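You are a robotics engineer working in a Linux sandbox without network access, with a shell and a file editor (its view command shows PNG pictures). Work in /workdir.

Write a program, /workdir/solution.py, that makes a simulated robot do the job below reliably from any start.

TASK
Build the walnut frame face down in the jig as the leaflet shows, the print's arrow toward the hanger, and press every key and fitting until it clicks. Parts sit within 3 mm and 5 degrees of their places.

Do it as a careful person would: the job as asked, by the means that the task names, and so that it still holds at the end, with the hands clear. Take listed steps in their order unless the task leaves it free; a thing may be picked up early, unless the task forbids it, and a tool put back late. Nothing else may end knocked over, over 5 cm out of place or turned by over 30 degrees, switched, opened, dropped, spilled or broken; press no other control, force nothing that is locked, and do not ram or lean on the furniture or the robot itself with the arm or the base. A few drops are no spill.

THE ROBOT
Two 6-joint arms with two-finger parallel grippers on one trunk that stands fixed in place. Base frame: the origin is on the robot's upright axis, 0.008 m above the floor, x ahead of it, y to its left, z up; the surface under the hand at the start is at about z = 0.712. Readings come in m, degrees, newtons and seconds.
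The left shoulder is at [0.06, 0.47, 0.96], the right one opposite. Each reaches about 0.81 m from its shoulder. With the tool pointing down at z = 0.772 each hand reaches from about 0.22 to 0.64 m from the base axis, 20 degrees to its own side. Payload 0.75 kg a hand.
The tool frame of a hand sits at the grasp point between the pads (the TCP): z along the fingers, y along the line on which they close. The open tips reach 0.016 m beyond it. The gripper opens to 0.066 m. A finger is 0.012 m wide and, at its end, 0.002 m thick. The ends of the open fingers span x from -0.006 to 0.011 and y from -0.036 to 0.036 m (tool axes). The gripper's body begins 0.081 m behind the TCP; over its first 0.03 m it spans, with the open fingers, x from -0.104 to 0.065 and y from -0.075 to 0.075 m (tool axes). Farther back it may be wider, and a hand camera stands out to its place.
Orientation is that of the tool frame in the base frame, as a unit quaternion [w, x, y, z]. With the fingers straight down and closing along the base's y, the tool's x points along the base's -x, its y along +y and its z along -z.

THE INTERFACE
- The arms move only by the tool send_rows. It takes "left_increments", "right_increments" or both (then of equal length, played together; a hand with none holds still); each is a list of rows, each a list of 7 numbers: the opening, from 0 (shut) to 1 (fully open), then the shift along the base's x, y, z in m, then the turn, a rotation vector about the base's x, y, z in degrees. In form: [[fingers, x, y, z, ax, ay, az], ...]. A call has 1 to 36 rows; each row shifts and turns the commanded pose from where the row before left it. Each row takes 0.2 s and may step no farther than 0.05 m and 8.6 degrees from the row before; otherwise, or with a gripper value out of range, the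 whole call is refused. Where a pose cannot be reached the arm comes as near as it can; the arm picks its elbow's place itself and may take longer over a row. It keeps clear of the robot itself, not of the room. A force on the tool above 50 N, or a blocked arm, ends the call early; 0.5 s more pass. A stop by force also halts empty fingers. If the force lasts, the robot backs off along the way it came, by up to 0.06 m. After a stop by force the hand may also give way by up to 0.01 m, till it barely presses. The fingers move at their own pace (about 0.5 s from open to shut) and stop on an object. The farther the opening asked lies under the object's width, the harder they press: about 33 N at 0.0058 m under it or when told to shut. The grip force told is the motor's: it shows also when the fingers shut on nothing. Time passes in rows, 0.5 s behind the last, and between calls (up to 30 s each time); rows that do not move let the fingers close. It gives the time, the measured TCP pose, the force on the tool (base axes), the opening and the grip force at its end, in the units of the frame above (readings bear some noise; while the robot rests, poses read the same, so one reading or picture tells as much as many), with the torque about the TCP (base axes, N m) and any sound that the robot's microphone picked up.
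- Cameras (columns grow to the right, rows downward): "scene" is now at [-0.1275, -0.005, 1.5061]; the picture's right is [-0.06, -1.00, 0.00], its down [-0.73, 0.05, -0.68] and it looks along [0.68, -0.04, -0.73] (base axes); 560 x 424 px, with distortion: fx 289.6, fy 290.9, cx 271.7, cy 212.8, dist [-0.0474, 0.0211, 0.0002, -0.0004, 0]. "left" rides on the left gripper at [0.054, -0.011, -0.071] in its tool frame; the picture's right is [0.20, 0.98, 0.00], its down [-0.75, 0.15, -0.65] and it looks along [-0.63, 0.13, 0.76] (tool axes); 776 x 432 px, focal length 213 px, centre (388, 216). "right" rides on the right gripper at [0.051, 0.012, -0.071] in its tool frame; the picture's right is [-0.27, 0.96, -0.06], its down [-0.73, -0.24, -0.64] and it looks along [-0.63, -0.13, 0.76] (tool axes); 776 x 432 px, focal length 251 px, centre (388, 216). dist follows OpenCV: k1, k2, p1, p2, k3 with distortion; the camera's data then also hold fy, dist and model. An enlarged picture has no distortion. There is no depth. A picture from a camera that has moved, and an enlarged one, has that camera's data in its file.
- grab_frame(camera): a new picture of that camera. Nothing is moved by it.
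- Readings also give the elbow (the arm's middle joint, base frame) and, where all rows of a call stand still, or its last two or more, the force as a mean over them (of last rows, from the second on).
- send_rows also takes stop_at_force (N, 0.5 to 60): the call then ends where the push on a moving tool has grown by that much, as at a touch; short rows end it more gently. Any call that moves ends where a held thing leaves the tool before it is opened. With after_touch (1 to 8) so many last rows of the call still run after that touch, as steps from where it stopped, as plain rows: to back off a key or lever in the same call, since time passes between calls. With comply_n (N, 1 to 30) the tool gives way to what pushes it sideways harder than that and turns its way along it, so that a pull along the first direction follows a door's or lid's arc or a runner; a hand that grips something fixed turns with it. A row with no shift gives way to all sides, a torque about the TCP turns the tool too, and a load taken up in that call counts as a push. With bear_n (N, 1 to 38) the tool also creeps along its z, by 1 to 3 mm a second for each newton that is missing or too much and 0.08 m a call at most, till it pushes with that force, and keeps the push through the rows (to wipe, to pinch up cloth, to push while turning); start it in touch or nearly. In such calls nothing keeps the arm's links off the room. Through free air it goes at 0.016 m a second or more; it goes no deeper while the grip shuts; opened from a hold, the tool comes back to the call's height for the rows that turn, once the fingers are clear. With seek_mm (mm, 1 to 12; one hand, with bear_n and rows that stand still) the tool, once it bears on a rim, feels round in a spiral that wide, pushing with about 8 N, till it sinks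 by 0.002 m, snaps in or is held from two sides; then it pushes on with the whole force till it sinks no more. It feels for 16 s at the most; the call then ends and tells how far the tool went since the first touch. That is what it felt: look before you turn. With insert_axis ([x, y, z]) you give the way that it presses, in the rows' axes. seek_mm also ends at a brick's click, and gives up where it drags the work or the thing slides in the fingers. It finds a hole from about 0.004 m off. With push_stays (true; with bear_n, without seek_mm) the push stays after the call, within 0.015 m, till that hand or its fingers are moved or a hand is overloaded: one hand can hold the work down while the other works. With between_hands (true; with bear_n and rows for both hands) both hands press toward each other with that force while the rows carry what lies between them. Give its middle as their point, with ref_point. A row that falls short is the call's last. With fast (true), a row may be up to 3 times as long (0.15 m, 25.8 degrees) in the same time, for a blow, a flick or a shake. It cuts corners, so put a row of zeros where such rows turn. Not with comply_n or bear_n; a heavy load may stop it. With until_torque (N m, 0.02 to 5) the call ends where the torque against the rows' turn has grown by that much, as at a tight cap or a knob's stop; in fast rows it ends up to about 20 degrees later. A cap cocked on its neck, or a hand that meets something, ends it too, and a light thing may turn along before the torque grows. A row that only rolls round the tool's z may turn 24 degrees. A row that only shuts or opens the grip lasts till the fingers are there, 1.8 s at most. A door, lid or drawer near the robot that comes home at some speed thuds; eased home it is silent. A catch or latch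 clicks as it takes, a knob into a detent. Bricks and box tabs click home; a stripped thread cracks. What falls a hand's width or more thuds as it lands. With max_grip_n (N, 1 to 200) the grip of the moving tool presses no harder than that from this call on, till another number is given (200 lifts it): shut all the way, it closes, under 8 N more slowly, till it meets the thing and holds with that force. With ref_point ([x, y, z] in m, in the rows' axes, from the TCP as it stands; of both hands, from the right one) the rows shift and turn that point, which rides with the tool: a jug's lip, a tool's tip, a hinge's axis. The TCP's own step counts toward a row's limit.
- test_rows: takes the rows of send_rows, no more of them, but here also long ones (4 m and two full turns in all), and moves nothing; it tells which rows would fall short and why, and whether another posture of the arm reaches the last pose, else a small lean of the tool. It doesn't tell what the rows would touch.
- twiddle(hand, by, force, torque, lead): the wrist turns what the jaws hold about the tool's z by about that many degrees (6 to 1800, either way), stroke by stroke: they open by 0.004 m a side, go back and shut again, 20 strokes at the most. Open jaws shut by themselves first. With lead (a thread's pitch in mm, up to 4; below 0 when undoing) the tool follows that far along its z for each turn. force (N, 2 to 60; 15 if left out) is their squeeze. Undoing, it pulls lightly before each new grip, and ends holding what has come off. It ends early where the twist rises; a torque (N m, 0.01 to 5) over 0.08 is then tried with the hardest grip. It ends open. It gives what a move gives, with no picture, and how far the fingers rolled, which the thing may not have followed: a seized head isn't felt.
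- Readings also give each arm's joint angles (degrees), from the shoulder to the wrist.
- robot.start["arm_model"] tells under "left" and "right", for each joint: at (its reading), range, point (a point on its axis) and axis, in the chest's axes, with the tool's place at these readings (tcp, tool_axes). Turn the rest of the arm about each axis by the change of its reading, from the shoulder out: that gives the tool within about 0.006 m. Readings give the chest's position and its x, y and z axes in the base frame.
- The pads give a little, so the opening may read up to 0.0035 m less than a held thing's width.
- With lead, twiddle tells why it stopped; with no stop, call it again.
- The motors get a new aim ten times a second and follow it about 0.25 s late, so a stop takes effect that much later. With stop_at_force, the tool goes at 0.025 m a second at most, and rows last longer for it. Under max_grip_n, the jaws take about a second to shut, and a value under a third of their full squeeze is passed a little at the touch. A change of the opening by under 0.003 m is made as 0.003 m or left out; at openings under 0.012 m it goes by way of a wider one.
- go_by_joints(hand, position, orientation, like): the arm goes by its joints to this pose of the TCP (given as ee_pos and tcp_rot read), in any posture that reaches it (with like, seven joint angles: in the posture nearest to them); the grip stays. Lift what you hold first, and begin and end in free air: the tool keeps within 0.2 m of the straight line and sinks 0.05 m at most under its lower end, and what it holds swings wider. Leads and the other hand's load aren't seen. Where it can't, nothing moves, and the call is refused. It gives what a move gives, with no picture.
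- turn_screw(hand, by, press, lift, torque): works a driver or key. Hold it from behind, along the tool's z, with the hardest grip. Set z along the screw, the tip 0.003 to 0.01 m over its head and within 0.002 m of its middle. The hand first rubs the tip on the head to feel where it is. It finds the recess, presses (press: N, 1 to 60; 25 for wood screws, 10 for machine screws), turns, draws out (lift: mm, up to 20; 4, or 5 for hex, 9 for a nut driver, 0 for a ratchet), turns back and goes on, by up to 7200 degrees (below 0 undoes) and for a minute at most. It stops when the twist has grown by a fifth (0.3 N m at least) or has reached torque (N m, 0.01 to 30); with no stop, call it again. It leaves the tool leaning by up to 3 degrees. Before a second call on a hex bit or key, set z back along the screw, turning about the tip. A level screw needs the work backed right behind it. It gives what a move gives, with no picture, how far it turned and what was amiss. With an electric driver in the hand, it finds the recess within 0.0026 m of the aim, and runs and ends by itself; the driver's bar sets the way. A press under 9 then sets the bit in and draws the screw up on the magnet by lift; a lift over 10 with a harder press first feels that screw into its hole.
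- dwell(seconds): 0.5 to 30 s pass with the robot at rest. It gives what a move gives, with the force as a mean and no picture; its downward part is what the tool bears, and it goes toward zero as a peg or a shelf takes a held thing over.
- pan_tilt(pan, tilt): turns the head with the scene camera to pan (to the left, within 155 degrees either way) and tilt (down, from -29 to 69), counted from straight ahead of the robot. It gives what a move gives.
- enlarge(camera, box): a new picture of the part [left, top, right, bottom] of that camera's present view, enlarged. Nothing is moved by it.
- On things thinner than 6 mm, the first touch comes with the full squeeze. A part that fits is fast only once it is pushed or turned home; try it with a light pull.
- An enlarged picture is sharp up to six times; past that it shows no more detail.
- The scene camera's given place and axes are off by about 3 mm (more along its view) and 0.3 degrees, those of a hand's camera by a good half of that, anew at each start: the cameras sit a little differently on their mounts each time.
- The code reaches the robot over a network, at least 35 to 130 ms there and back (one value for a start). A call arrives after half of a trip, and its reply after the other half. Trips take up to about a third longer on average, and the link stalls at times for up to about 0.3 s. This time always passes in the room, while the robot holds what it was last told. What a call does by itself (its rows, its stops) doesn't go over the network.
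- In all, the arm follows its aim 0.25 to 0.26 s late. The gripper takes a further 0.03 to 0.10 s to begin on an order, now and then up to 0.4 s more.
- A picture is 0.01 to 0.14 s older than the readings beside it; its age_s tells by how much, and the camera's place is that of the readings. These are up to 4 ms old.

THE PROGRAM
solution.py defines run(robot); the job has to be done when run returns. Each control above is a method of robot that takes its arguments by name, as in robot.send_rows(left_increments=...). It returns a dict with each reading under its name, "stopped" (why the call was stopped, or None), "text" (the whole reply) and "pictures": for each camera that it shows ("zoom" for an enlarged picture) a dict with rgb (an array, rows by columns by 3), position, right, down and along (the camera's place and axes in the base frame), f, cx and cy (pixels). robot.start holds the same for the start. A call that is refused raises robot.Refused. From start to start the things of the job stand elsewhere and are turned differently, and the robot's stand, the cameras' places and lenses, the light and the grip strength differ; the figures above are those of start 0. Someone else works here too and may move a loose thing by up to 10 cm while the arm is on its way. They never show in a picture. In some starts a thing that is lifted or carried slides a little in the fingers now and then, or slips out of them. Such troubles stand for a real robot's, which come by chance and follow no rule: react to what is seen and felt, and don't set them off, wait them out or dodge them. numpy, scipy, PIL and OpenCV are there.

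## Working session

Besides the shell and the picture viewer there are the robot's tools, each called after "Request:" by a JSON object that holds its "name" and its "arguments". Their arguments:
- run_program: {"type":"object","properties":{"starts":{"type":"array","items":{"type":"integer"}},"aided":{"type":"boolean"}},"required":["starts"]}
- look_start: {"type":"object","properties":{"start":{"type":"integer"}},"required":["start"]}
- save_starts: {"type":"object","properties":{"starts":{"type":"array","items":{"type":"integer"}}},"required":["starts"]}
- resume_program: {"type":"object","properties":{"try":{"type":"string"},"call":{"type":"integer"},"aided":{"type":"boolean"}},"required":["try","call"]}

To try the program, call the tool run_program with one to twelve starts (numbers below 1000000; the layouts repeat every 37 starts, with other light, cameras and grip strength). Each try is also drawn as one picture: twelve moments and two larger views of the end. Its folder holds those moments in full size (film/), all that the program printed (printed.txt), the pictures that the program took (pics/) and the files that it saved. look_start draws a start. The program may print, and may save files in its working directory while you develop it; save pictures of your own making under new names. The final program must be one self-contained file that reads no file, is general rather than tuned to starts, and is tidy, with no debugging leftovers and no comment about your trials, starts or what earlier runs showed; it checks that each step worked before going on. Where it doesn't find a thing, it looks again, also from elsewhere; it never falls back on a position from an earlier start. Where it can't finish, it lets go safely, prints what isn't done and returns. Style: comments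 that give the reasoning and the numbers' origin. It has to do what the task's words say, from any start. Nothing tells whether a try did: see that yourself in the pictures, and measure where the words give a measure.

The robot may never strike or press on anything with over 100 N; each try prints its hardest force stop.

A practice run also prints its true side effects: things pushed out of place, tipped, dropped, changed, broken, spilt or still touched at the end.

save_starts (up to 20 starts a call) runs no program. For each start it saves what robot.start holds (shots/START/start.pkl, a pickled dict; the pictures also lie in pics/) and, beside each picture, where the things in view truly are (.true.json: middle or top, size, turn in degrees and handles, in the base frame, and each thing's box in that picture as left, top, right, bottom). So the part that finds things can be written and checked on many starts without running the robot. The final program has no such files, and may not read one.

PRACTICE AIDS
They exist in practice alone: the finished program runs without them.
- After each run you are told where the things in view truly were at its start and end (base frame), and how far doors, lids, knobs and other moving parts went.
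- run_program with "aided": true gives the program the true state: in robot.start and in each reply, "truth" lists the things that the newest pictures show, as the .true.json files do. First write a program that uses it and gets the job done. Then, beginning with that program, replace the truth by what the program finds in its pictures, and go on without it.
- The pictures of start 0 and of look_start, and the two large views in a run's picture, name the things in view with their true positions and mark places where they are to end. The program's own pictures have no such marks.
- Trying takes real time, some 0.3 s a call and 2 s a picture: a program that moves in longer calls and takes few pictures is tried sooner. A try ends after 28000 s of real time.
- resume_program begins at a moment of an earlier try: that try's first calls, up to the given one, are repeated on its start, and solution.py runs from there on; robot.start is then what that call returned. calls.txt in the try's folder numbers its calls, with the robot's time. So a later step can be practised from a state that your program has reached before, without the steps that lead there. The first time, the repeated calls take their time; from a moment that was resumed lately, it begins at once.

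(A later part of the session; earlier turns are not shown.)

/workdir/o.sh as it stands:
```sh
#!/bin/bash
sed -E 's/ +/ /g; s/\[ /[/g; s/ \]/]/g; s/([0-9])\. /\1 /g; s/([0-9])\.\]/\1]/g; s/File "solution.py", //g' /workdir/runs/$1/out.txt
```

```bash
cd /workdir && sed -n 262,445p src/80_job.py
```

```text
            raise Trouble("a moulding has shifted in the fingers")
        self.hold_up(arm, view, {part: IN_HAND, **{m: spread(0.7, 0, 0, 0.3) for m in self.frame.values()}})
        arm.lower_to(shift(aside + EZ * (bench.mm(DIM["stop_z"]) + 4 * MM)) @ place @ inv(part.T), tries=0)
        if part.kind == "short":
            arm.straight(shift(EZ * bench.mm(DIM["stop_z"] - 2)) @ place @ inv(part.T), -EZ)
        for swing in (0, 3, 4.5, 6):
            goal, point = place @ inv(part.T), apply(part.T, bench.mm(0, 15, 0))
            if swing:
                miss = arm.miss(goal, point)[:3] + (0.5 * aside if part.kind == "long" else seat[:3, 1] * swing * 0.3 * MM)
                arm.rub([miss + along * k * swing * MM for k in (0.5, 1, 0, -1, 0)], 3, point)
            if arm.miss(goal, point)[2] > -bench.mm(DIM["stop_z"] - 2.5) or (part.kind == "long" and not swing):
                arm.straight(shift(0.5 * aside * (part.kind == "long")) @ goal, -2 * EZ, 0.008)
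            self.hold_up(arm, arm.look(), {part: IN_HAND, **{m: spread(0.7, 0, 0, 0.3) for m in self.frame.values()}})
            ends = apply(inv(place) @ arm.pose @ part.T, [part.shape.high * (1, 0, 0), part.shape.high * (-1, 0, 0)])
            note("ends", ends[:, 2] / MM, tw(arm.miss(place @ inv(part.T), point)), arm.reading("force"))
            if ends[:, 2].max() < 6 * MM:
                break
        else:
            raise Trouble("a moulding did not go down between the stops")
        goal = place @ inv(part.T)
        arm.straight(shift(-0.4 * aside * (part.kind == "long")) @ goal, -EZ)
        note("final", tw(arm.miss(goal, point)), arm.reading("force"))
        self.let_go(arm)
        part.T = seat @ shift(EY * (apply(inv(seat) @ part.T, edge[:3, 3]) - edge[:3, 3])[1])
        for pushes_left in (2, 1, 0):
            arm.rise(0.05)
            self.hold_up(arm, arm.look(), {part: spread(2.5, 0, 0, 1.2), **{m: spread(0.7, 0, 0, 0.3) for m in self.frame.values()}}, reaches=(12, 6, 3))
            inward = apply(inv(seat) @ part.T, [part.shape.high * (k, 0, 0) for k in (1, -1)])[:, 1]
            note("inward", inward / MM)
            if part.kind == "short" or inward.max() < 1.5 * MM or not pushes_left:
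                break
            # From inside, the shut fingers push it out to the stops. They touch it with their tips 4 mm away.
            x = apply(inv(seat) @ goal, TIP)[0]
            behind = [pose(goal[:3, :3], apply(seat @ edge, (x, y, 6 * MM))) @ shift(-TIP) for y in (inward.max() + 0.01, 0, 6 * MM)]
            arm.opening = 0
            arm.straight(shift(0.025 * EZ) @ behind[0])
            arm.lower_to(behind[0], within=3 * MM)
            arm.through(behind[1:])
            part.T = seat
        off = difference(part.T, seat)
        note("LAID", tw(off))
        if norm(off[:2]) > 3.5 * MM or abs(off[5]) > 2 * DEG:
            raise Trouble(f"a moulding lies {norm(off[:2]) / MM:.0f} mm and {abs(off[5]) / DEG:.0f} degrees off its place")
        self.frame[side] = part
        self.mounted.append(part)

    # ----- steps 3, 8 and 9: keys and fittings

    def close_look(self, arm, part, seat):
        """Measure a part against its seat; returns the part's pose in the seat's frame. One that was let go has to be in it."""
        things = {body: spread(0.7, 0.2 * (body.kind == "backing"), 0, 0.3) for body in seat.bodies}
        views = [arm.look(), arm.look(apply(seat.T, EZ * (seat.depth + 5 * MM)), part.shape.radius + 0.015)]
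        match = self.hold_up(arm, views, {part: IN_HAND if part.hand else spread(1, 3, 3, 2), **things})[part][0]
        there = inv(seat.T) @ (arm.pose @ part.T if part.hand else part.T)
        if not part.hand and (match < (0.66 if part.kind == "key" else 0.45) or norm(there[:2, 3]) > 3 * MM):
            self.astray = part, arm
            self.mounted.remove(part)
            raise Trouble(f"the {part.kind} did not stay in its seat")
        return there

    def insert(self, seat):
        """Start a key in its socket, or a fitting on its studs, and let it drop."""
        part, started = self.choose(seat.kind), shift(EZ * (seat.depth - 3 * MM))
        # Where the hand lacks room or reach, the seat's clearance lets the part start at a slant.
        slants = [(0, 0)] + list(itertools.product((6, 11), range(0, 360, 90)))
        arm, place = self.fetch(part, [(angle, seat.T @ started @ turn(rot(EZ * way * DEG) @ EX * angle * DEG)) for angle, way in slants])
        started = inv(seat.T) @ place
        self.carry(arm, place, 0.015)
        if not self.check_hold(arm, arm.look(apply(arm.pose, TIP), part.shape.radius + 0.02), place):
            raise Trouble(f"the {part.kind} has shifted in the fingers")
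        self.link.seat = seat
        self.close_look(arm, part, seat)
        arm.lower_to(shift(6 * MM * EZ) @ seat.T @ started @ inv(part.T), part.T[:3, 3], MM)
        self.close_look(arm, part, seat)
        for swing in (0, 1.5, 2.5, 3.5, 2, 3, 4.5):
            goal, point = seat.T @ started @ inv(part.T), part.T[:3, 3]
            if swing:
                miss = arm.miss(goal, point)[:3]
                ring = [rot(EZ * k * 60 * DEG) @ unit(miss * (1, 1, 0)) * swing * MM for k in range(7)]
                arm.rub([miss + offset for offset in ring] + [miss], 3, point)
            else:
                arm.straight(goal, -0.5 * EZ, 0.003)
            there = self.close_look(arm, part, seat)
            note("  IN", swing, tw(difference(there, started)), arm.reading("force"))
            if there[2, 3] < seat.depth - 2 * MM:
                break
        else:
            raise Trouble(f"the {part.kind} did not go into its seat")
        self.let_go(arm)
        arm.rise(0.02)
        part.T = seat.T @ flat(0, 0, 2 * MM, yaw_of(started))
        seat.part = part
        self.mounted.append(part)
        there = self.close_look(arm, part, seat)
        note("  DROPPED", tw(difference(there, flat(0, 0, 0, yaw_of(started)))))

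    def press_stance(self, spot, part):
        """The arm and the tool's pose for pressing with a corner of the shut fingertips, leaning no more than needed."""
        options = []
        for arm, lean, aside, roll in itertools.product(self.arms, (12, 22, 30, 37, 43, 48, 52), (0, 15, -15, 30, -30), (0, 20, -20)):
            out = spot - arm.shoulder
            R = tool_axes(math.atan2(out[1], out[0]) / DEG + aside, lean, roll)
            T = pose(R, spot - R @ CORNER)
            q = arm.reach(T)
            if q is not None:
                # A hard push puts the shoulder's command 6 degrees beyond where it stands.
                options.append(((lean + abs(aside) + abs(roll)) / 20 + max(0, (q[1] - arm.chain.high[1]) / DEG + 9), arm, T, q))
        for _, arm, T, q in sorted(options, key=lambda option: option[0]):
            if self.bench.room([hand_at(shift(3 * MM * EZ) @ T, 0)], [part]) > MM and arm.forearm_room(arm.chain.links(q)[1]) > 5 * MM:
                return arm, T
        raise Trouble(f"no hand can press the {part.kind}")

    def press(self, seat):
        """Press a part home, harder and harder, until it clicks."""
        if seat.part not in self.mounted:
            self.insert(seat)
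        self.link.seat, part, top = seat, seat.part, seat.part.shape.high * EZ
        arm, T = self.press_stance(apply(part.T, top), part)
        self.other(arm).park()
        arm.travel(arm.within_reach(shift(0.018 * EZ) @ T), 0.03)
        self.close_look(arm, part, seat)
        arm.grip(0)
        T[:3, 3] = apply(part.T, top) - T[:3, :3] @ CORNER
        arm.lower_to(shift(4 * MM * EZ) @ T, CORNER)
        # A fit takes up to 32 N. The reading has the joints' friction in it too, and the robot stops at 50.
        for force in (3, 10, 17, 23, 27, 31, 35):
            arm.straight(T if force == 3 else shift(-2 * MM * EZ) @ arm.pose, -force * EZ)
            note("  PRESS", force, tw(arm.miss(T, CORNER)), arm.reading("force"))
            if (seat in self.link.clicked and force > 3) or arm.reading("force")[2] > 43:
                break
        arm.rise(0.02)
        arm.grip(0.03)
        there = self.close_look(arm, part, seat)
        note("  HOME", there[:3, 3] / MM, tilt_of(there) / DEG)
        if seat not in self.link.clicked:
            raise Trouble(f"the {part.kind} did not click")
        part.T = seat.T @ flat(0, 0, 0, yaw_of(there))

    # ----- steps 4 to 7: the sheets

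    def rebate(self, sheet):
        """Where a sheet lies when it is in: midway between the mouldings, on the sheets before it."""
        bench, sides = self.bench, self.bench.sides()
        moved = sum((m.T - sides[k])[:3, 3] @ sides[k][:3, 1] * sides[k][:3, 1] for k, m in self.frame.items()) / 2
        yaw = np.mean([yaw_of(inv(sides[k]) @ m.T) for k, m in self.frame.items()])
        below = sum(make_shape(kind, bench.scale).high[2] for kind in SHEETS[:SHEETS.index(sheet.kind)])
        return shift(moved) @ bench.jig.T @ flat(0, 0, bench.mm(DIM["ledge"]) + below, yaw)

    def rim(self, sheet):
        """How far the mouldings' tops stand above the sheet's bed."""
        return self.frame[0].T[2, 3] + self.bench.mm(DIM["height"]) - self.rebate(sheet)[2, 3]

    def watch(self, arm):
        """Measure by the head's camera how the sheet sits in the hand, whose own camera sees it only edge on."""
        sheet, bench = arm.held, self.bench
        there = sheet.at(arm.pose @ sheet.T)
        outline = View(self.lens).project(np.concatenate([apply(b.T, b.shape.corners) for b in (there, bench.jig)]))
        view = View(self.link.picture("scene", np.r_[outline.min(0) - 4, outline.max(0) + 4]))
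        view.T = self.eye
        bodies = bench.bodies + [there] + [hand_at(a.pose, a.width) for a in self.arms]
        fit([view], bodies, [bench.jig, *self.frame.values()], [([view], spread(3, 3, 0.2, 0.2))], (8, 3))
        # It can slide along the pads and turn about the pinch.
        pinch = Body("pinch", None, arm.pose @ shift(TIP))
        free = np.kron(np.eye(2), pinch.T[:3, :3]) @ np.diag([3 * MM, 0.3 * MM, 3 * MM, 0.7 * DEG, 3 * DEG, 0.5 * DEG])
        before = sheet.T
        match = fit([view], bodies, [there], [([pinch, there], free)], (14, 6, 3))[there]
        sheet.T = inv(arm.pose) @ there.T
        note("  watch", match, tw(difference(sheet.T, before))); snap(view, bodies, [there, bench.jig])
        return match[0]

    def grip_sheet(self, sheet, how):
        """Take hold of a sheet in the rack."""
        arm, bench = how.arm, self.bench
        self.other(arm).park()
        arm.travel(arm.within_reach(shift(0.03 * EZ) @ how.T), 0.032)
        before = bench.rack.T
        self.hold_up(arm, arm.look(), {(bench.rack, *(s for s in bench.of(*SHEETS) if s not in self.mounted)): spread(2, 0.5, 0, 0.5)})
        # The slot lets the top edge move 6 mm either way before the sheet jams; a leaning pinch draws it toward the robot.
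        arm.lower_to(bench.rack.T @ shift(2 * MM * EX) @ inv(before) @ how.T)
        self.pinch(arm, sheet, bench.rack.T @ inv(before) @ how.place)
        bench.bodies.remove(sheet)

    def slide_sheet(self, sheet, aside):
        """Slide a sheet along its slot to so far aside of the rack's middle, and lean it back again."""
```

```bash
cd /workdir && for s in 38 60 55 52 49 46; do echo == $s; ./o.sh 032_start$s | grep -E "TROUBLE|LOST|MOVED|AGAIN|found|Trace|Error" | cut -c1-200; done
```

```text
== 38
[71 170s] found key [array([718.91, -376.7 , 726.98])]
[96 208s] found buffer [array([282.55, 416.39, 726.76])]
== 60
[71 187s] found button [array([216.86, -127.16, 726.07])]
[560 1116s] AGAIN [(array([345.4 , -274.18, 726.36]), 0.7599824479807483)]
== 55
[77 181s] found key [array([212.68, 43.88, 726.55])]
== 52
[123 286s] TROUBLE a moulding did not go down between the stops
[253 537s] TROUBLE the key did not go into its seat
[641 1282s] TROUBLE the button has shifted in the fingers
== 49
[71 159s] found key [array([622.14, -559.48, 726.56])]
== 46
[471 966s] TROUBLE the right arm was stopped: stopped in row 8 (right hand): the held thing left the tool; the commanded pose is now the measured one
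[472 967s] LOST backing [676.14 -398.22 874.21]
[582 1184s] found button [array([495.71, -294.26, 736.54])]
[582 1184s] AGAIN [(array([495.71, -294.26, 736.54]), 0.45211333208714144)]
[598 1213s] found button [array([495.74, -294.22, 736.53])]
[598 1213s] AGAIN [(array([495.74, -294.22, 736.53]), 0.5363585408819778)]
[614 1241s] found button [array([495.71, -294.26, 736.54])]
[614 1241s] AGAIN [(array([495.71, -294.26, 736.54]), 0.4694141370402606)]
[630 1271s] found button [array([495.71, -294.28, 736.54])]
[630 1271s] AGAIN [(array([495.71, -294.28, 736.54]), 0.45443230461533035)]
[646 1299s] found button [array([495.72, -294.26, 736.54])]
[646 1299s] AGAIN [(array([495.72, -294.26, 736.54]), 0.44919443805236015)]
[662 1327s] found button [array([495.7 , -294.27, 736.54])]
[662 1327s] AGAIN [(array([495.7 , -294.27, 736.54]), 0.437023050392338)]
[678 1356s] found button [array([503.23, -484.43, 735.53])]
[678 1356s] AGAIN [(array([503.23, -484.43, 735.53]), 0.1599821447417127)]
[678 1356s] TROUBLE the button could not be taken the right way
[702 1392s] found button [array([495.7 , -294.28, 736.54])]
[702 1392s] AGAIN [(array([495.7 , -294.28, 736.54]), 0.40865272121957325)]
[718 1421s] found button [array([495.72, -294.26, 736.53])]
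[718 1421s] AGAIN [(array([495.72, -294.26, 736.53]), 0.46803601633924735)]
[734 1448s] found button [array([495.74, -294.27, 736.54])]
[734 1448s] AGAIN [(array([495.74, -294.27, 736.54]), 0.316032450508545)]
[750 1475s] found button [array([495.75, -294.24, 736.53])]
[750 1475s] AGAIN [(array([495.75, -294.24, 736.53]), 0.4625857469769544)]
[766 1503s] found button [array([495.71, -294.26, 736.54])]
[766 1503s] AGAIN [(array([495.71, -294.26, 736.54]), 0.47807827134227154)]
[782 1533s] found button [array([503.24, -484.43, 735.53])]
[782 1533s] AGAIN [(array([503.24, -484.43, 735.53]), 0.1866915172387794)]
[798 1559s] found button [array([495.72, -294.26, 736.54])]
[798 1559s] AGAIN [(array([495.72, -294.26, 736.54]), 0.45836698720138)]
[798 1559s] TROUBLE the button could not be taken the right way
[806 1567s] MOVED button [495.72 -294.26 736.54] [471.51 -242.59 725.56]
[813 1575s] TROUBLE the right arm was stopped: stopped in row 2 (right hand): the force on the tool passed its limit at 50 N (the readings are from after the stop); the commanded pose is now the measu
[914 1716s] TROUBLE the button did not stay in its seat
[928 1741s] found button [array([539.64, -171.71, 769.96])]
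[928 1741s] AGAIN [(array([539.64, -171.71, 769.96]), 92.17762162873171)]
[951 1780s] found button [array([539.56, -171.6 , 770.01])]
[951 1780s] AGAIN [(array([539.56, -171.6 , 770.01]), 91.60116968922395)]
[966 1811s] found button [array([539.58, -171.62, 770.01])]
[966 1811s] AGAIN [(array([539.58, -171.62, 770.01]), 91.60600494018978)]
[972 1827s] AGAIN [(array([542.64, -171.14, 764.42]), 0.557853836792302)]
[978 1835s] AGAIN [(array([542.38, -171.05, 764.51]), 4.700327353634232)]
[984 1844s] AGAIN [(array([541.67, -170.55, 764.36]), 8.122138335390215)]
[1000 1867s] found button [array([539.07, -171.57, 770.44])]
[1000 1867s] AGAIN [(array([539.07, -171.57, 770.44]), 87.31733187619044)]
[1015 1898s] found button [array([539.53, -171.61, 770.05])]
[1015 1898s] AGAIN [(array([539.53, -171.61, 770.05]), 91.19268927102343)]
[1015 1898s] TROUBLE the button could not be taken the right way
[1029 1920s] AGAIN [(array([542.57, -171.02, 764.45]), 0.5347711232664366)]
[1036 1930s] AGAIN [(array([542.56, -171.9 , 765.01]), 6.834622015066942)]
[1053 1960s] found button [array([539.41, -171.46, 770.27])]
[1053 1960s] AGAIN [(array([539.41, -171.46, 770.27]), 88.93300846716629)]
[1068 1993s] found button [array([544.44, -173.01, 764.51])]
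[1068 1993s] AGAIN [(array([544.44, -173.01, 764.51]), 8.379737977150748)]
[1074 2006s] AGAIN [(array([542.52, -171.8 , 764.73]), 5.876347269493023)]
[1090 2035s] found button [array([539.61, -171.6 , 769.97])]
[1090 2035s] AGAIN [(array([539.61, -171.6 , 769.97]), 92.06064988290254)]
[1096 2053s] AGAIN [(array([542.56, -171.13, 764.44]), 0.47767409453902354)]
[1096 2053s] TROUBLE the button could not be taken the right way
[1111 2074s] AGAIN [(array([542.95, -171.54, 765.06]), 2.0479149316791405)]
```

```bash
cd /workdir && ./o.sh 032_start46 | grep -vE " look | lower |PRESS|saved" | sed -n '/^\[45[0-9]/,/^\[60[0-9]/p' | cut -c1-220; ./o.sh 032_start46 | tail -30 | cut -c1-250; ls runs/032_start46 | grep -v "^s0\|^s1\|state" 
```

```text
[452 917s] feel -46 -40 [-1.07 -0.26 -3.54 0.42 0.22 -0.17] [-5.3 -4.5 10.9]
[456 926s] feel -10 0 [0.07 -0.78 1.82 0.09 0.25 -0.12] [2.2 2 2]
[461 946s] feel 42 62 [-1.03 0.74 -0.64 -0.21 0.19 -0.08] [-6.3 -5.9 7.4]
[465 954s] feel -46 -40 [0.84 -0.5 -0.78 0.24 -0.01 0.13] [-3.1 -1.9 8.3]
[465 954s] STEP 18 laying the backing
[465 955s] plan ((-1, 0, -25), 5.5, 165) ((-1, 0, -25), 0.0, 90) ((1, -15, 25), 0.4, 90) ((1, -15, 25), 2.0, 119)
[470 964s] pinch 4.3 33.3
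[471 966s] >> stopped in row 8 (right hand): the held thing left the tool; the commanded pose is now the measured one None
[471 966s] TROUBLE the right arm was stopped: stopped in row 8 (right hand): the held thing left the tool; the commanded pose is now the measured one
[472 967s] LOST backing [676.14 -398.22 874.21]
[474 968s] true studded backing board [0.677, -0.373, 0.781] -83.0 87
[486 979s] plan ((-1, 0, -25), 5.4, 165) ((-1, 0, -25), 0.0, 90) ((1, -15, 25), 0.4, 90) ((1, -15, 25), 2.0, 119)
[490 986s] pinch 4.3 33.4
[491 988s] lifted [3.8 1 -2.3]
[494 1002s] watch (np.float64(0.886986301369863), 292) [-4.55 0.41 0.54 -0.28 0.19 0.03]
[497 1005s] pinch 1.7 33.7
[504 1029s] watch (np.float64(0.9743589743589743), 156) [3.83 -0.69 2.25 0.2 2.27 0.71]
[508 1038s] edge [-0.95 1.13 0.79 0.08 0.34 0.19] [2 -6.6 -3.2]
[509 1039s] watch (np.float64(0.9649122807017544), 171) [0.78 0.22 -0.62 -0.5 0.25 0.25]
[511 1051s] down [-0.77 0.65 -0.61 -0.01 0.29 0.25] [-4.9 7.5 5.4]
[517 1066s] pushed [0.65 1.5 -1.12 0.17 -0.06 0.16] [-4 7.3 4.4]
[519 1071s] STEP 19 bedding the backing
[526 1089s] feel 42 62 [-0.8 -0.53 -0.96 -0.08 0.05 -0.39] [0.6 0.7 5.1]
[530 1099s] feel -46 -40 [0.82 1.22 -0.72 0.64 -0.18 0.02] [-6.7 -6.7 9.5]
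[530 1099s] STEP 20 setting the buttons on
[530 1099s] take button left (0, -27, 0, 5) [305 95 726]
[537 1113s] width 21.1 of 22.5 33.2
[539 1122s] hold 0.67 280 [-0.4 0.25 0.07 0.2 -0.45 0.06]
[548 1132s] IN 0 [1.07 -0.42 -0.89 -0.17 0.11 -0.35] [-6.1 5.6 1.7]
[552 1136s] DROPPED [0.78 0.19 1.23 0.3 -0.36 -0.09]
[552 1136s] STEP 21 pressing the buttons
[560 1147s] >> None snap
[564 1152s] HOME [0.25 -0.21 0.24] 1.9196288941909097
[564 1152s] STEP 22 setting the buttons on
[564 1153s] take button right (0, -34, 0, 5) [471 -243 726]
[582 1184s] found button [array([495.71, -294.26, 736.54])]
[582 1184s] AGAIN [(array([495.71, -294.26, 736.54]), 0.45211333208714144)]
[582 1184s] NOT THERE 0.1
[582 1184s] take button right (0, -34, 0, 5) [496 -294 737]
[598 1213s] found button [array([495.74, -294.22, 736.53])]
[598 1213s] AGAIN [(array([495.74, -294.22, 736.53]), 0.5363585408819778)]
[598 1213s] NOT THERE 0.0
[598 1213s] take button right (0, -34, 0, 5) [496 -294 737]
[614 1241s] found button [array([495.71, -294.26, 736.54])]
[614 1241s] AGAIN [(array([495.71, -294.26, 736.54]), 0.4694141370402606)]
[614 1241s] NOT THERE 0.1
[614 1242s] take button right (0, -34, 0, 5) [496 -294 737]
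[630 1271s] found button [array([495.71, -294.28, 736.54])]
[630 1271s] AGAIN [(array([495.71, -294.28, 736.54]), 0.45443230461533035)]
[630 1271s] NOT THERE 0.0
[630 1271s] take button right (0, -34, 0, 5) [496 -294 737]
[646 1299s] found button [array([495.72, -294.26, 736.54])]
[646 1299s] AGAIN [(array([495.72, -294.26, 736.54]), 0.44919443805236015)]
[646 1299s] NOT THERE 0.0
[646 1299s] take button right (0, -34, 0, 5) [496 -294 737]
[662 1327s] found button [array([495.7 , -294.27, 736.54])]
[662 1327s] AGAIN [(array([495.7 , -294.27, 736.54]), 0.437023050392338)]
[662 1327s] NOT THERE 0.0
[662 1327s] take button right (0, -34, 0, 5) [496 -294 737]
[678 1356s] found button [array([503.23, -484.43, 735.53])]
[678 1356s] AGAIN [(array([503.23, -484.43, 735.53]), 0.1599821447417127)]
[678 1356s] NOT THERE 0.1
[678 1356s] TROUBLE the button could not be taken the right way
[686 1366s] take button right (0, -34, 0, 5) [503 -484 736]
[702 1392s] found button [array([495.7 , -294.28, 736.54])]
[702 1392s] AGAIN [(array([495.7 , -294.28, 736.54]), 0.40865272121957325)]
[702 1392s] NOT THERE 0.0
[702 1392s] take button right (0, -34, 0, 5) [496 -294 737]
[718 1421s] found button [array([495.72, -294.26, 736.53])]
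[718 1421s] AGAIN [(array([495.72, -294.26, 736.53]), 0.46803601633924735)]
[718 1421s] NOT THERE 0.0
[718 1421s] take button right (0, -27, 0, 5) [496 -294 737]
[734 1448s] found button [array([495.74, -294.27, 736.54])]
[734 1448s] AGAIN [(array([495.74, -294.27, 736.54]), 0.316032450508545)]
[734 1448s] NOT THERE 0.1
[734 1448s] take button right (0, -34, 0, 5) [496 -294 737]
[750 1475s] found button [array([495.75, -294.24, 736.53])]
[750 1475s] AGAIN [(array([495.75, -294.24, 736.53]), 0.4625857469769544)]
[750 1475s] NOT THERE 0.0
[750 1475s] take button right (0, -34, 0, 5) [496 -294 737]
[766 1503s] found button [array([495.71, -294.26, 736.54])]
[766 1503s] AGAIN [(array([495.71, -294.26, 736.54]), 0.47807827134227154)]
[766 1503s] NOT THERE 0.0
[766 1503s] take button right (0, -34, 0, 5) [496 -294 737]
[782 1533s] found button [array([503.24, -484.43, 735.53])]
[782 1533s] AGAIN [(array([503.24, -484.43, 735.53]), 0.1866915172387794)]
[782 1533s] NOT THERE 0.1
[782 1533s] take button right (0, -34, 0, 5) [503 -484 736]
[798 1559s] found button [array([495.72, -294.26, 736.54])]
[798 1559s] AGAIN [(array([495.72, -294.26, 736.54]), 0.45836698720138)]
[798 1559s] NOT THERE 0.2
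[798 1559s] TROUBLE the button could not be taken the right way
[806 1567s] MOVED button [495.72 -294.26 736.54] [471.51 -242.59 725.56]
[806 1568s] take button right (0, -34, 0, 5) [472 -243 726]
[813 1575s] >> stopped in row 2 (right hand): the force on the tool passed its limit at 50 N (the readings are from after the stop); the commanded pose is now the measured one None
[813 1575s] TROUBLE the right arm was stopped: stopped in row 2 (right hand): the force on the tool passed its limit at 50 N (the readings are from after the stop); the commanded pose is now the measured one
[824 1584s] take button right (0, -34, 0, 5) [471 -243 726]
[829 1591s] width 21.1 of 22.5 33.3
[832 1605s] hold 0.73 280 [0.43 -0.22 0.97 -0.09 2.05 -0.08]
[842 1617s] IN 0 [-0.2 -0.34 -2.97 0.07 0.14 0.05] [-8.2 -5.9 2]
[846 1621s] DROPPED [-0.01 -0.46 0.93 -0.27 -1.63 0.53]
[846 1621s] STEP 23 pressing the buttons
[854 1631s] >> None snap
[858 1636s] HOME [0.42 -0.51 -0.53] 2.973447536490124
[858 1636s] STEP 24 setting the buttons on
[858 1636s] take button right (0, -10, 0, 5) [505 -298 726]
[864 1641s] width 21.3 of 22.5 32.9
[866 1651s] hold 0.65 280 [-1.49 -0 -0.46 -0.14 0.84 -0.02]
[874 1660s] IN 0 [0.53 -0.91 -3.34 -1.2 -0.26 -0.1] [7.1 7 -2.8]
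[878 1664s] DROPPED [-0.83 -0.84 -0.73 -4.28 3.28 0.23]
[878 1664s] STEP 25 pressing the buttons
[888 1682s] >> None snap
[892 1687s] HOME [0.19 -0.3 0.3] 0.28886715149176495
[892 1687s] STEP 26 setting the buttons on
[892 1687s] take button right (0, -10, 0, 5) [511 -491 726]
[899 1693s] width 21.4 of 22.5 32.9
[901 1702s] hold 0.68 280 [-0.38 -0.02 -0.33 -0.12 0.41 -0.04]
[910 1712s] IN 0 [1.54 1.02 -0.96 -0.25 0.37 -0.08] [2.7 0.3 3.7]
[914 1716s] TROUBLE the button did not stay in its seat
[928 1741s] found button [array([539.64, -171.71, 769.96])]
[928 1741s] AGAIN [(array([539.64, -171.71, 769.96]), 92.17762162873171)]
[936 1755s] take button right (0, 120, 1) [540 -172 770]
[951 1780s] found button [array([539.56, -171.6 , 770.01])]
[951 1780s] AGAIN [(array([539.56, -171.6 , 770.01]), 91.60116968922395)]
[951 1780s] NOT THERE 0.1
[951 1783s] take button right (0, 120, 1) [540 -172 770]
[966 1811s] found button [array([539.58, -171.62, 770.01])]
[966 1811s] AGAIN [(array([539.58, -171.62, 770.01]), 91.60600494018978)]
[966 1811s] NOT THERE 0.2
[966 1814s] take button right (0, -105, 1) [540 -172 770]
[972 1827s] AGAIN [(array([542.64, -171.14, 764.42]), 0.557853836792302)]
[972 1827s] NOT THERE 0.1
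[972 1827s] take button right (0, -10, 0, 5) [543 -171 764]
[978 1835s] AGAIN [(array([542.38, -171.05, 764.51]), 4.700327353634232)]
[978 1835s] NOT THERE 0.0
[978 1835s] take button right (0, -10, 0, 5) [542 -171 765]
[984 1844s] AGAIN [(array([541.67, -170.55, 764.36]), 8.122138335390215)]
[984 1844s] NOT THERE 0.0
[984 1844s] take button right (0, -10, 0, 5) [542 -171 764]
[1000 1867s] found button [array([539.07, -171.57, 770.44])]
[1000 1867s] AGAIN [(array([539.07, -171.57, 770.44]), 87.31733187619044)]
[1000 1867s] NOT THERE 0.1
[1000 1868s] take button right (0, -34, 0, 5) [539 -172 770]
[1015 1898s] found button [array([539.53, -171.61, 770.05])]
[1015 1898s] AGAIN [(array([539.53, -171.61, 770.05]), 91.19268927102343)]
[1015 1898s] NOT THERE 0.1
[1015 1898s] TROUBLE the button could not be taken the right way
[1023 1910s] take button right (0, -105, 1) [540 -172 770]
[1029 1920s] AGAIN [(array([542.57, -171.02, 764.45]), 0.5347711232664366)]
[1029 1920s] NOT THERE 0.1
[1029 1920s] take button right (0, -10, 0, 5) [543 -171 764]
[1036 1930s] AGAIN [(array([542.56, -171.9 , 765.01]), 6.834622015066942)]
[1036 1930s] NOT THERE 0.0
[1036 1930s] take button right (0, -19, 0, 5) [543 -172 765]
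[1053 1960s] found button [array([539.41, -171.46, 770.27])]
[1053 1960s] AGAIN [(array([539.41, -171.46, 770.27]), 88.93300846716629)]
[1053 1960s] NOT THERE 0.1
[1053 1960s] take button right (0, -34, 0, 5) [539 -171 770]
[1068 1993s] found button [array([544.44, -173.01, 764.51])]
[1068 1993s] AGAIN [(array([544.44, -173.01, 764.51]), 8.379737977150748)]
[1068 1993s] NOT THERE 0.0
[1068 1993s] take button right (0, -19, 0, 5) [544 -173 765]
[1074 2006s] AGAIN [(array([542.52, -171.8 , 764.73]), 5.876347269493023)]
[1074 2006s] NOT THERE 0.1
[1074 2006s] take button right (0, -19, 0, 5) [543 -172 765]
[1090 2035s] found button [array([539.61, -171.6 , 769.97])]
[1090 2035s] AGAIN [(array([539.61, -171.6 , 769.97]), 92.06064988290254)]
[1090 2035s] NOT THERE 0.0
[1090 2038s] take button right (0, -105, 1) [540 -172 770]
[1096 2053s] AGAIN [(array([542.56, -171.13, 764.44]), 0.47767409453902354)]
[1096 2053s] NOT THERE 0.1
[1096 2053s] TROUBLE the button could not be taken the right way
[1105 2066s] take button right (0, -10, 0, 5) [543 -171 764]
[1111 2074s] AGAIN [(array([542.95, -171.54, 765.06]), 2.0479149316791405)]
[1111 2074s] NOT THERE 0.1
[1111 2075s] take button right (0, -10, 0, 5) [543 -172 765]
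[1116 2080s] width 22.6 of 22.5 32.5
[1119 2090s] hold 0.73 280 [-1.14 0.46 -3.04 0.26 -21.08 0.02]
[1127 2100s] IN 0 [-0.14 0.55 3.13 -0.04 0.29 0.39] [-2.1 -1.2 6.7]
[1130 2107s] IN 1.5 [-0.16 0.59 3.13 -0.31 0.74 0.41] [-4.3 -3.8 7.7]
[1133 2114s] IN 2.5 [0.08 -0.15 2.81 -0.23 0.51 1] [-1.1 -1.5 6.3]
[1136 2124s] IN 3.5 [0.23 -0.04 2.69 -0.3 0.46 1.38] [1.6 2.3 6.5]
[1139 2132s] IN 2 [-0.14 -0.06 2.82 -0.51 0.5 1.95] [-1.4 -0.6 13]
[1142 2142s] IN 3 [0.22 0.49 3.05 -0.56 1.01 1.69] [-2.7 -3.7 5.3]
[1145 2153s] IN 4.5 [-0.65 -1.71 -1.86 -0.71 2.68 1.21] [0.9 0 2.1]
[1149 2158s] DROPPED [-0.18 -0.12 1.37 2.25 -0.43 -0.33]
[1149 2158s] STEP 27 pressing the buttons
[1157 2169s] >> None snap
[1161 2173s] HOME [1.95 -0.16 -2.65] 1.1298816976546928
[1161 2174s] STEP 28 setting the buffers on
[1161 2174s] take buffer right (0, -19, 0, 5) [506 -253 726]
[1169 2181s] width 11.6 of 14.1 32.8
[1172 2191s] hold 0.79 0 [-0.13 -0.24 1.17 -0.58 0.16 -0.09]
[1182 2201s] IN 0 [0.08 -0.28 1.86 -0.8 -0.2 -0.14] [-6.8 -5.5 1.2]
[1185 2211s] IN 1.5 [-0.27 -0.33 -0.9 -1.16 -0.46 -0.2] [-4.9 -4.7 2.6]
[1189 2219s] DROPPED [-0.26 -0.62 1.81 -2.62 -2.01 0.07]
[1189 2219s] STEP 29 pressing the buffers
[1198 2227s] >> None snap
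[1203 2235s] HOME [-0.62 -0.08 0.5] 0.4591613075810725
[1203 2235s] STEP 30 setting the buffers on
[1203 2235s] take buffer right (0, -10, 0, 5) [386 -268 726]
[1209 2242s] width 12.1 of 14.1 32.8
[1211 2250s] hold 0.81 0 [-0.41 -0.06 -0.15 0.28 0.48 0.02]
[1220 2258s] IN 0 [0.4 0.45 1.93 -0 -0.11 0.11] [-0.2 -1.6 4.3]
[1223 2268s] IN 1.5 [-1.05 -0.42 -1.68 -0.19 -0.1 -0.33] [-3.8 -2.3 3.3]
[1227 2273s] DROPPED [-1.01 -0.05 1.56 -0.27 -0.22 0.04]
[1227 2273s] STEP 31 pressing the buffers
[1234 2281s] >> None snap
[1239 2288s] HOME [-0.41 0.39 -0.19] 0.11390690247408726
[1239 2288s] STEP 32 setting the hangers on
[1239 2289s] take hanger left (180, -10, 0, 5) [293 364 725]
[1243 2295s] rough 1 0.042350683
[1243 2295s] rough -1 0.55666614
[1246 2298s] width 10.0 of 11.2 32.6
[1248 2303s] hold 0.83 0 [-1.55 0.33 1.28 0.27 0.37 -0.27]
[1250 2305s] take hanger right (0, -27, 0, 5) [362 -9 725]
[1254 2313s] rough 1 0.044786017
[1254 2313s] rough -1 0.45550683
[1257 2315s] width 10.0 of 11.2 32.9
[1259 2319s] hold 0.8 0 [-0.46 -0.22 1.46 1.07 -0.95 -0.02]
[1269 2329s] IN 0 [0.58 2.06 1.12 -0.76 0.04 -0.57] [4.4 1.2 4.7]
[1272 2339s] IN 1.5 [1.1 1.06 1.11 -1.68 0.36 -0.67] [-4.4 -2.4 5]
[1275 2350s] IN 2.5 [-0.13 -0.58 -3.38 -2.04 0.86 -1.16] [9.9 4.4 6.9]
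[1279 2357s] DROPPED [-0.35 -0.29 -1.09 -1.49 0.35 -0.01]
[1279 2357s] STEP 33 pressing the hangers
[1290 2372s] >> None snap
[1294 2378s] HOME [-0.48 0.83 -1.48] 1.7489872031717064
[1296 2382s] ALL DONE clicks 11
[1250 2305s] take hanger right (0, -27, 0, 5) [362 -9 725]
[1254 2313s] look r [-0.1 -0 0.9 0 0.1 0] jig 1.00/18 | hanger 0.88/65 [-0.2 -0 -0.1]
[1254 2313s] rough 1 0.044786017
[1254 2313s] rough -1 0.45550683
[1256 2314s] lower 1 [0.1 -1 -0.4 0 -0.3 0.2] [-3.7 -5.6 2.4]
[1257 2315s] width 10.0 of 11.2 32.9
[1259 2319s] hold 0.8 0 [-0.46 -0.22 1.46 1.07 -0.95 -0.02]
[1261 2320s] look r [-0.1 -0.2 0.1 -0.1 -0.3 0] jig 0.96/79 | hanger* 0.77/83 [-0.2 -0.1 0.2 0.3 -0.3 0.3] | backing 0.50/105 [1.8 0.8 -0.3]
[1264 2324s] lower 3 [-1.7 -0 0.1 -0.1 -0.1 0] [-1.3 -1.9 1.2]
[1266 2325s] look r [-0.1 -0.5 0 0 0 0] jig 0.96/84 | hanger* 0.81/81 [0.1 -0 -0.1 0.3 -0 0.2] | backing 0.89/82 [0.7 0.5 -0]
[1269 2329s] look r [0.5 0.6 -0 -0.1 0.2 -0.2] jig 0.86/83 | hanger* 0.82/80 [0 -0.1 -0.1 0.4 -0.1 0.3] | backing 0.87/75 [-0.6 -0.1 0.1]
[1269 2329s] IN 0 [0.58 2.06 1.12 -0.76 0.04 -0.57] [4.4 1.2 4.7]
[1272 2339s] look r [0.1 -0.2 0.2 -0 0.1 0] jig 0.83/78 | hanger* 0.84/81 [-0 -0 0.1 0.4 0.2 0.1] | backing 0.86/74 [-0.1 0.1 -0]
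[1272 2339s] IN 1.5 [1.1 1.06 1.11 -1.68 0.36 -0.67] [-4.4 -2.4 5]
[1275 2350s] look r [-0.2 0.1 -0.2 0.1 -0.1 0] jig 1.00/61 | hanger* 0.78/82 [0 -0 -0.2 -0 0.1 0.1] | backing 1.00/69 [0.1 -0.1 -0.1]
[1275 2350s] IN 2.5 [-0.13 -0.58 -3.38 -2.04 0.86 -1.16] [9.9 4.4 6.9]
[1279 2356s] look r [0 -0.2 -0.1 -0 0.1 0] jig 0.97/105 | hanger 0.82/113 [-0.4 0.3 -0.1] | backing 1.00/90 [-0.1 0 -0.1]
[1279 2357s] DROPPED [-0.35 -0.29 -1.09 -1.49 0.35 -0.01]
[1279 2357s] state saved 1279
[1279 2357s] STEP 33 pressing the hangers
[1283 2361s] look r [0.1 0.2 0.1 -0 0 -0.1] jig 0.95/100 | hanger 1.00/126 [0.4 0.5 -0.4] | backing 1.00/108 [-0.8 0.2 -0]
[1287 2364s] lower 3 [-2.1 -0.5 -2 0.2 -0 -0.3] [2.6 1.3 1.1]
[1288 2365s] PRESS 3 [-1.17 0.2 -1.02 0.21 0.21 -0.2] [2.5 2 9.2]
[1289 2369s] PRESS 10 [-1.56 -0.04 -0.59 0.03 0.42 -0.23] [-3.9 -3.8 16.5]
[1290 2372s] >> None snap
[1290 2372s] PRESS 17 [-1.8 0.06 0.73 -0 0.52 -0.22] [3.6 3.5 21.7]
[1294 2378s] look r [-0.8 0.3 -0.3 -0 0.1 0.1] jig 0.95/75 | hanger 1.00/120 [-0.2 0.5 -0.1] | backing 1.00/105 [-0.1 0.5 0]
[1294 2378s] HOME [-0.48 0.83 -1.48] 1.7489872031717064
[1294 2378s] state saved 1294
[1296 2382s] ALL DONE clicks 11
calls.txt
film
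film.png
fol.pkl
log.pkl
out.txt
pics
printed.txt
solution.py
start.pkl
```

```bash
cd /workdir && cat exp/hook.py exp/e15.py exp/e17.py; cat o.sh b.sh
```

```text
# ---- dev only ----
import pickle,time,os,sys,io,traceback
np.set_printoptions(precision=2,suppress=True,linewidth=220)
LOG=[]; T0=time.time(); OUT=open('out.txt','w')
def tw(t): return np.r_[t[:3]/MM,t[3:]/DEG]
def note(*a): print('[%d %ds]'%(len(LOG)+BASE[0],time.time()-T0),*a,file=OUT,flush=True)
BASE=[0]
_call=Link.call
def call(self,name,**kw):
    t=time.time(); r=_call(self,name,**kw)
    LOG.append(dict(n=len(LOG)+1+BASE[0],name=name,kw=kw,real=time.time()-t,r={k:v for k,v in r.items() if k!='pictures'},last={k:v for k,v in self.readings.items() if k not in('pictures','truth')}))
    return r
Link.call=call
_follow=Arm.follow
FOL=[]
def follow(self,path,*a,**k):
    q0=self.joints; r=_follow(self,path,*a,**k); q=self.joints
    FOL.append(dict(n=len(LOG)+BASE[0],side=self.side,q0=q0,goal=path[-1],prev=path[-2] if len(path)>1 else q0,q=q,err=tw(difference(self.chain.tool(q),self.chain.tool(path[-1])))))
    return r
Arm.follow=follow
class P(pickle.Pickler):
    def persistent_id(self,o):
        if isinstance(o,Link): return 'link'
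        if isinstance(o,type) and globals().get(o.__name__) is o and o.__module__==Link.__module__: return 'class:'+o.__name__
def save_state(w,name=None):
    n=len(LOG)+BASE[0]; P(open(name or 'state%d.pkl'%n,'wb')).dump(w); note('state saved',n)
def load_state(robot,d,n):
    link=Link(robot); BASE[0]=n
    class U(pickle.Unpickler):
        def persistent_load(self,i): return link if i=='link' else globals()[i[6:]]
    w=U(open('/workdir/runs/%s/state%d.pkl'%(d,n),'rb')).load()
    for b in w.bench.of('jig','rack',*LOOSE,*SHEETS)+[a.held for a in w.arms if a.held]: b.shape=make_shape(b.kind,w.bench.scale)
    return w
def save_log(robot):
    pickle.dump(LOG,open('log.pkl','wb')); pickle.dump(FOL,open('fol.pkl','wb')); pickle.dump({k:v for k,v in robot.start.items() if k!='pictures'},open('start.pkl','wb'))
SNAP=[0]
def snap(view,bodies,used,text=''):
    im=(255*(view.rgb[...,::-1]/255.)**0.65).astype(np.uint8).copy()
    for b in used:
        e=Edges(view,b,bodies,5)
        if not len(e): continue
        e.measure(3)
        for p,s in zip(e.uv,e.support()): cv2.circle(im,tuple(np.round(p*16).astype(int)),16,(0,255,0) if s>0.3 else (0,0,255),-1,cv2.LINE_AA,4)
    SNAP[0]+=1; cv2.putText(im,'%d %s'%(len(LOG)+BASE[0],text),(3,24),0,0.8,(0,255,255),2); cv2.imwrite('s%04d_%03d.jpg'%(len(LOG)+BASE[0],SNAP[0]),im)
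def run(robot):
    try: go(robot)
    except Exception: note(*[l.strip()[:140] for l in traceback.format_exc().splitlines() if l.startswith("  File") or not l.startswith(" ")][-5:]); print(traceback.format_exc().splitlines()[-1])
    finally: save_log(robot)
_hold=Worker.hold_up
def hold_up(self,arm,view,things,*a,**k):
    V=view if isinstance(view,list) else [view]; th=things; things=[b[0] if isinstance(b,tuple) else b for b in th]; T={b:b.T.copy() for b in things}; t0=V[0].T.copy(); f=_hold(self,arm,view,th,*a,**k)
    note(' look',arm.side[0],tw(difference(V[0].T,t0)).round(1),'jig %.2f/%d'%f[self.bench.jig],*['| %s%s %.2f/%d %s'%(b.kind,'*'*(b.hand is not None),*f[b],tw(difference(b.T,T[b])).round(1)[slice(None) if b.hand else [0,1,5]]) for b in things if f[b][1]])
    for v in V: snap(v,self.bench.bodies+arm.riders(),list(f)+arm.riders()[:1])
    return f
Worker.hold_up=hold_up
_lower=Arm.lower_to
def lower_to(self,*a,**k):
    n=len(LOG); m=_lower(self,*a,**k); note(' lower',len(LOG)-n,tw(m).round(1),self.reading('force')); return m
Arm.lower_to=lower_to
_take=Worker.take
def take(self,part,how):
    note('take',part.kind,how.arm.side,how.grasp.label,(part.middle*1e3).round()); r=_take(self,part,how); note(' width %.1f of %.1f'%(how.arm.width/MM,how.grasp.width/MM) if r else 'NOT THERE',how.arm.reading('finger_force')); return r
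Worker.take=take
def truth(robot,w,names):
    out=[]
    for t in w.link.call('grab_frame',camera='scene').get('truth',[]):
        if any(n in t['name'] for n in names): out.append(t); note('  true',t['name'],t['centre'],t['yaw'],t['tilt'])
    return out
def extra(r): return [l for l in r['text'].splitlines() if not l.startswith(('left','right','chest','head','time_s'))]
_c2=Link.call
def call(self,name,**kw):
    r=_c2(self,name,**kw)
    if r.get('stopped') or r.get('heard'): note('  >>',r.get('stopped'),r.get('heard'))
    return r
Link.call=call
def whole(w,first=0,last=99):
    for a,b in vars(Worker.__new__(Worker)).items(): pass
    for a in('astray','chosen','source'): setattr(w,a,getattr(w,a,None))
    for i,(name,m,thing) in enumerate(w.steps()):
        if i>last: return
        if i<first:
            if isinstance(thing,Seat): thing.part=min([b for b in w.mounted if b.kind==thing.kind],key=lambda b:norm(b.middle-thing.T[:3,3]))
            continue
        note('STEP',i,name); w.attempt(m,thing); save_state(w); save_log(w.link.robot)
    for a in w.arms: a.park()
    note('ALL DONE clicks',len(w.link.clicked)); w.link.picture('scene',np.r_[View(w.lens).project(w.bench.jig.middle)-(60,45),View(w.lens).project(w.bench.jig.middle)+(60,45)])
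def go(robot):
    w=Worker(robot); w.prepare(); save_state(w); note('parts',[b.kind for b in w.bench.of(*LOOSE)],w.bench.scale); whole(w)
def go(robot):
    w=load_state(robot,'030_start20',335); whole(w,8,13)
#!/bin/bash
sed -E 's/ +/ /g; s/\[ /[/g; s/ \]/]/g; s/([0-9])\. /\1 /g; s/([0-9])\.\]/\1]/g; s/File "solution.py", //g' /workdir/runs/$1/out.txt
#!/bin/bash
cd /workdir; cat src/*.py exp/hook.py exp/$1.py > solution.py; python3 -c "import ast;ast.parse(open('solution.py').read())"; python3 -m pyflakes solution.py 2>/dev/null | grep undefined
```

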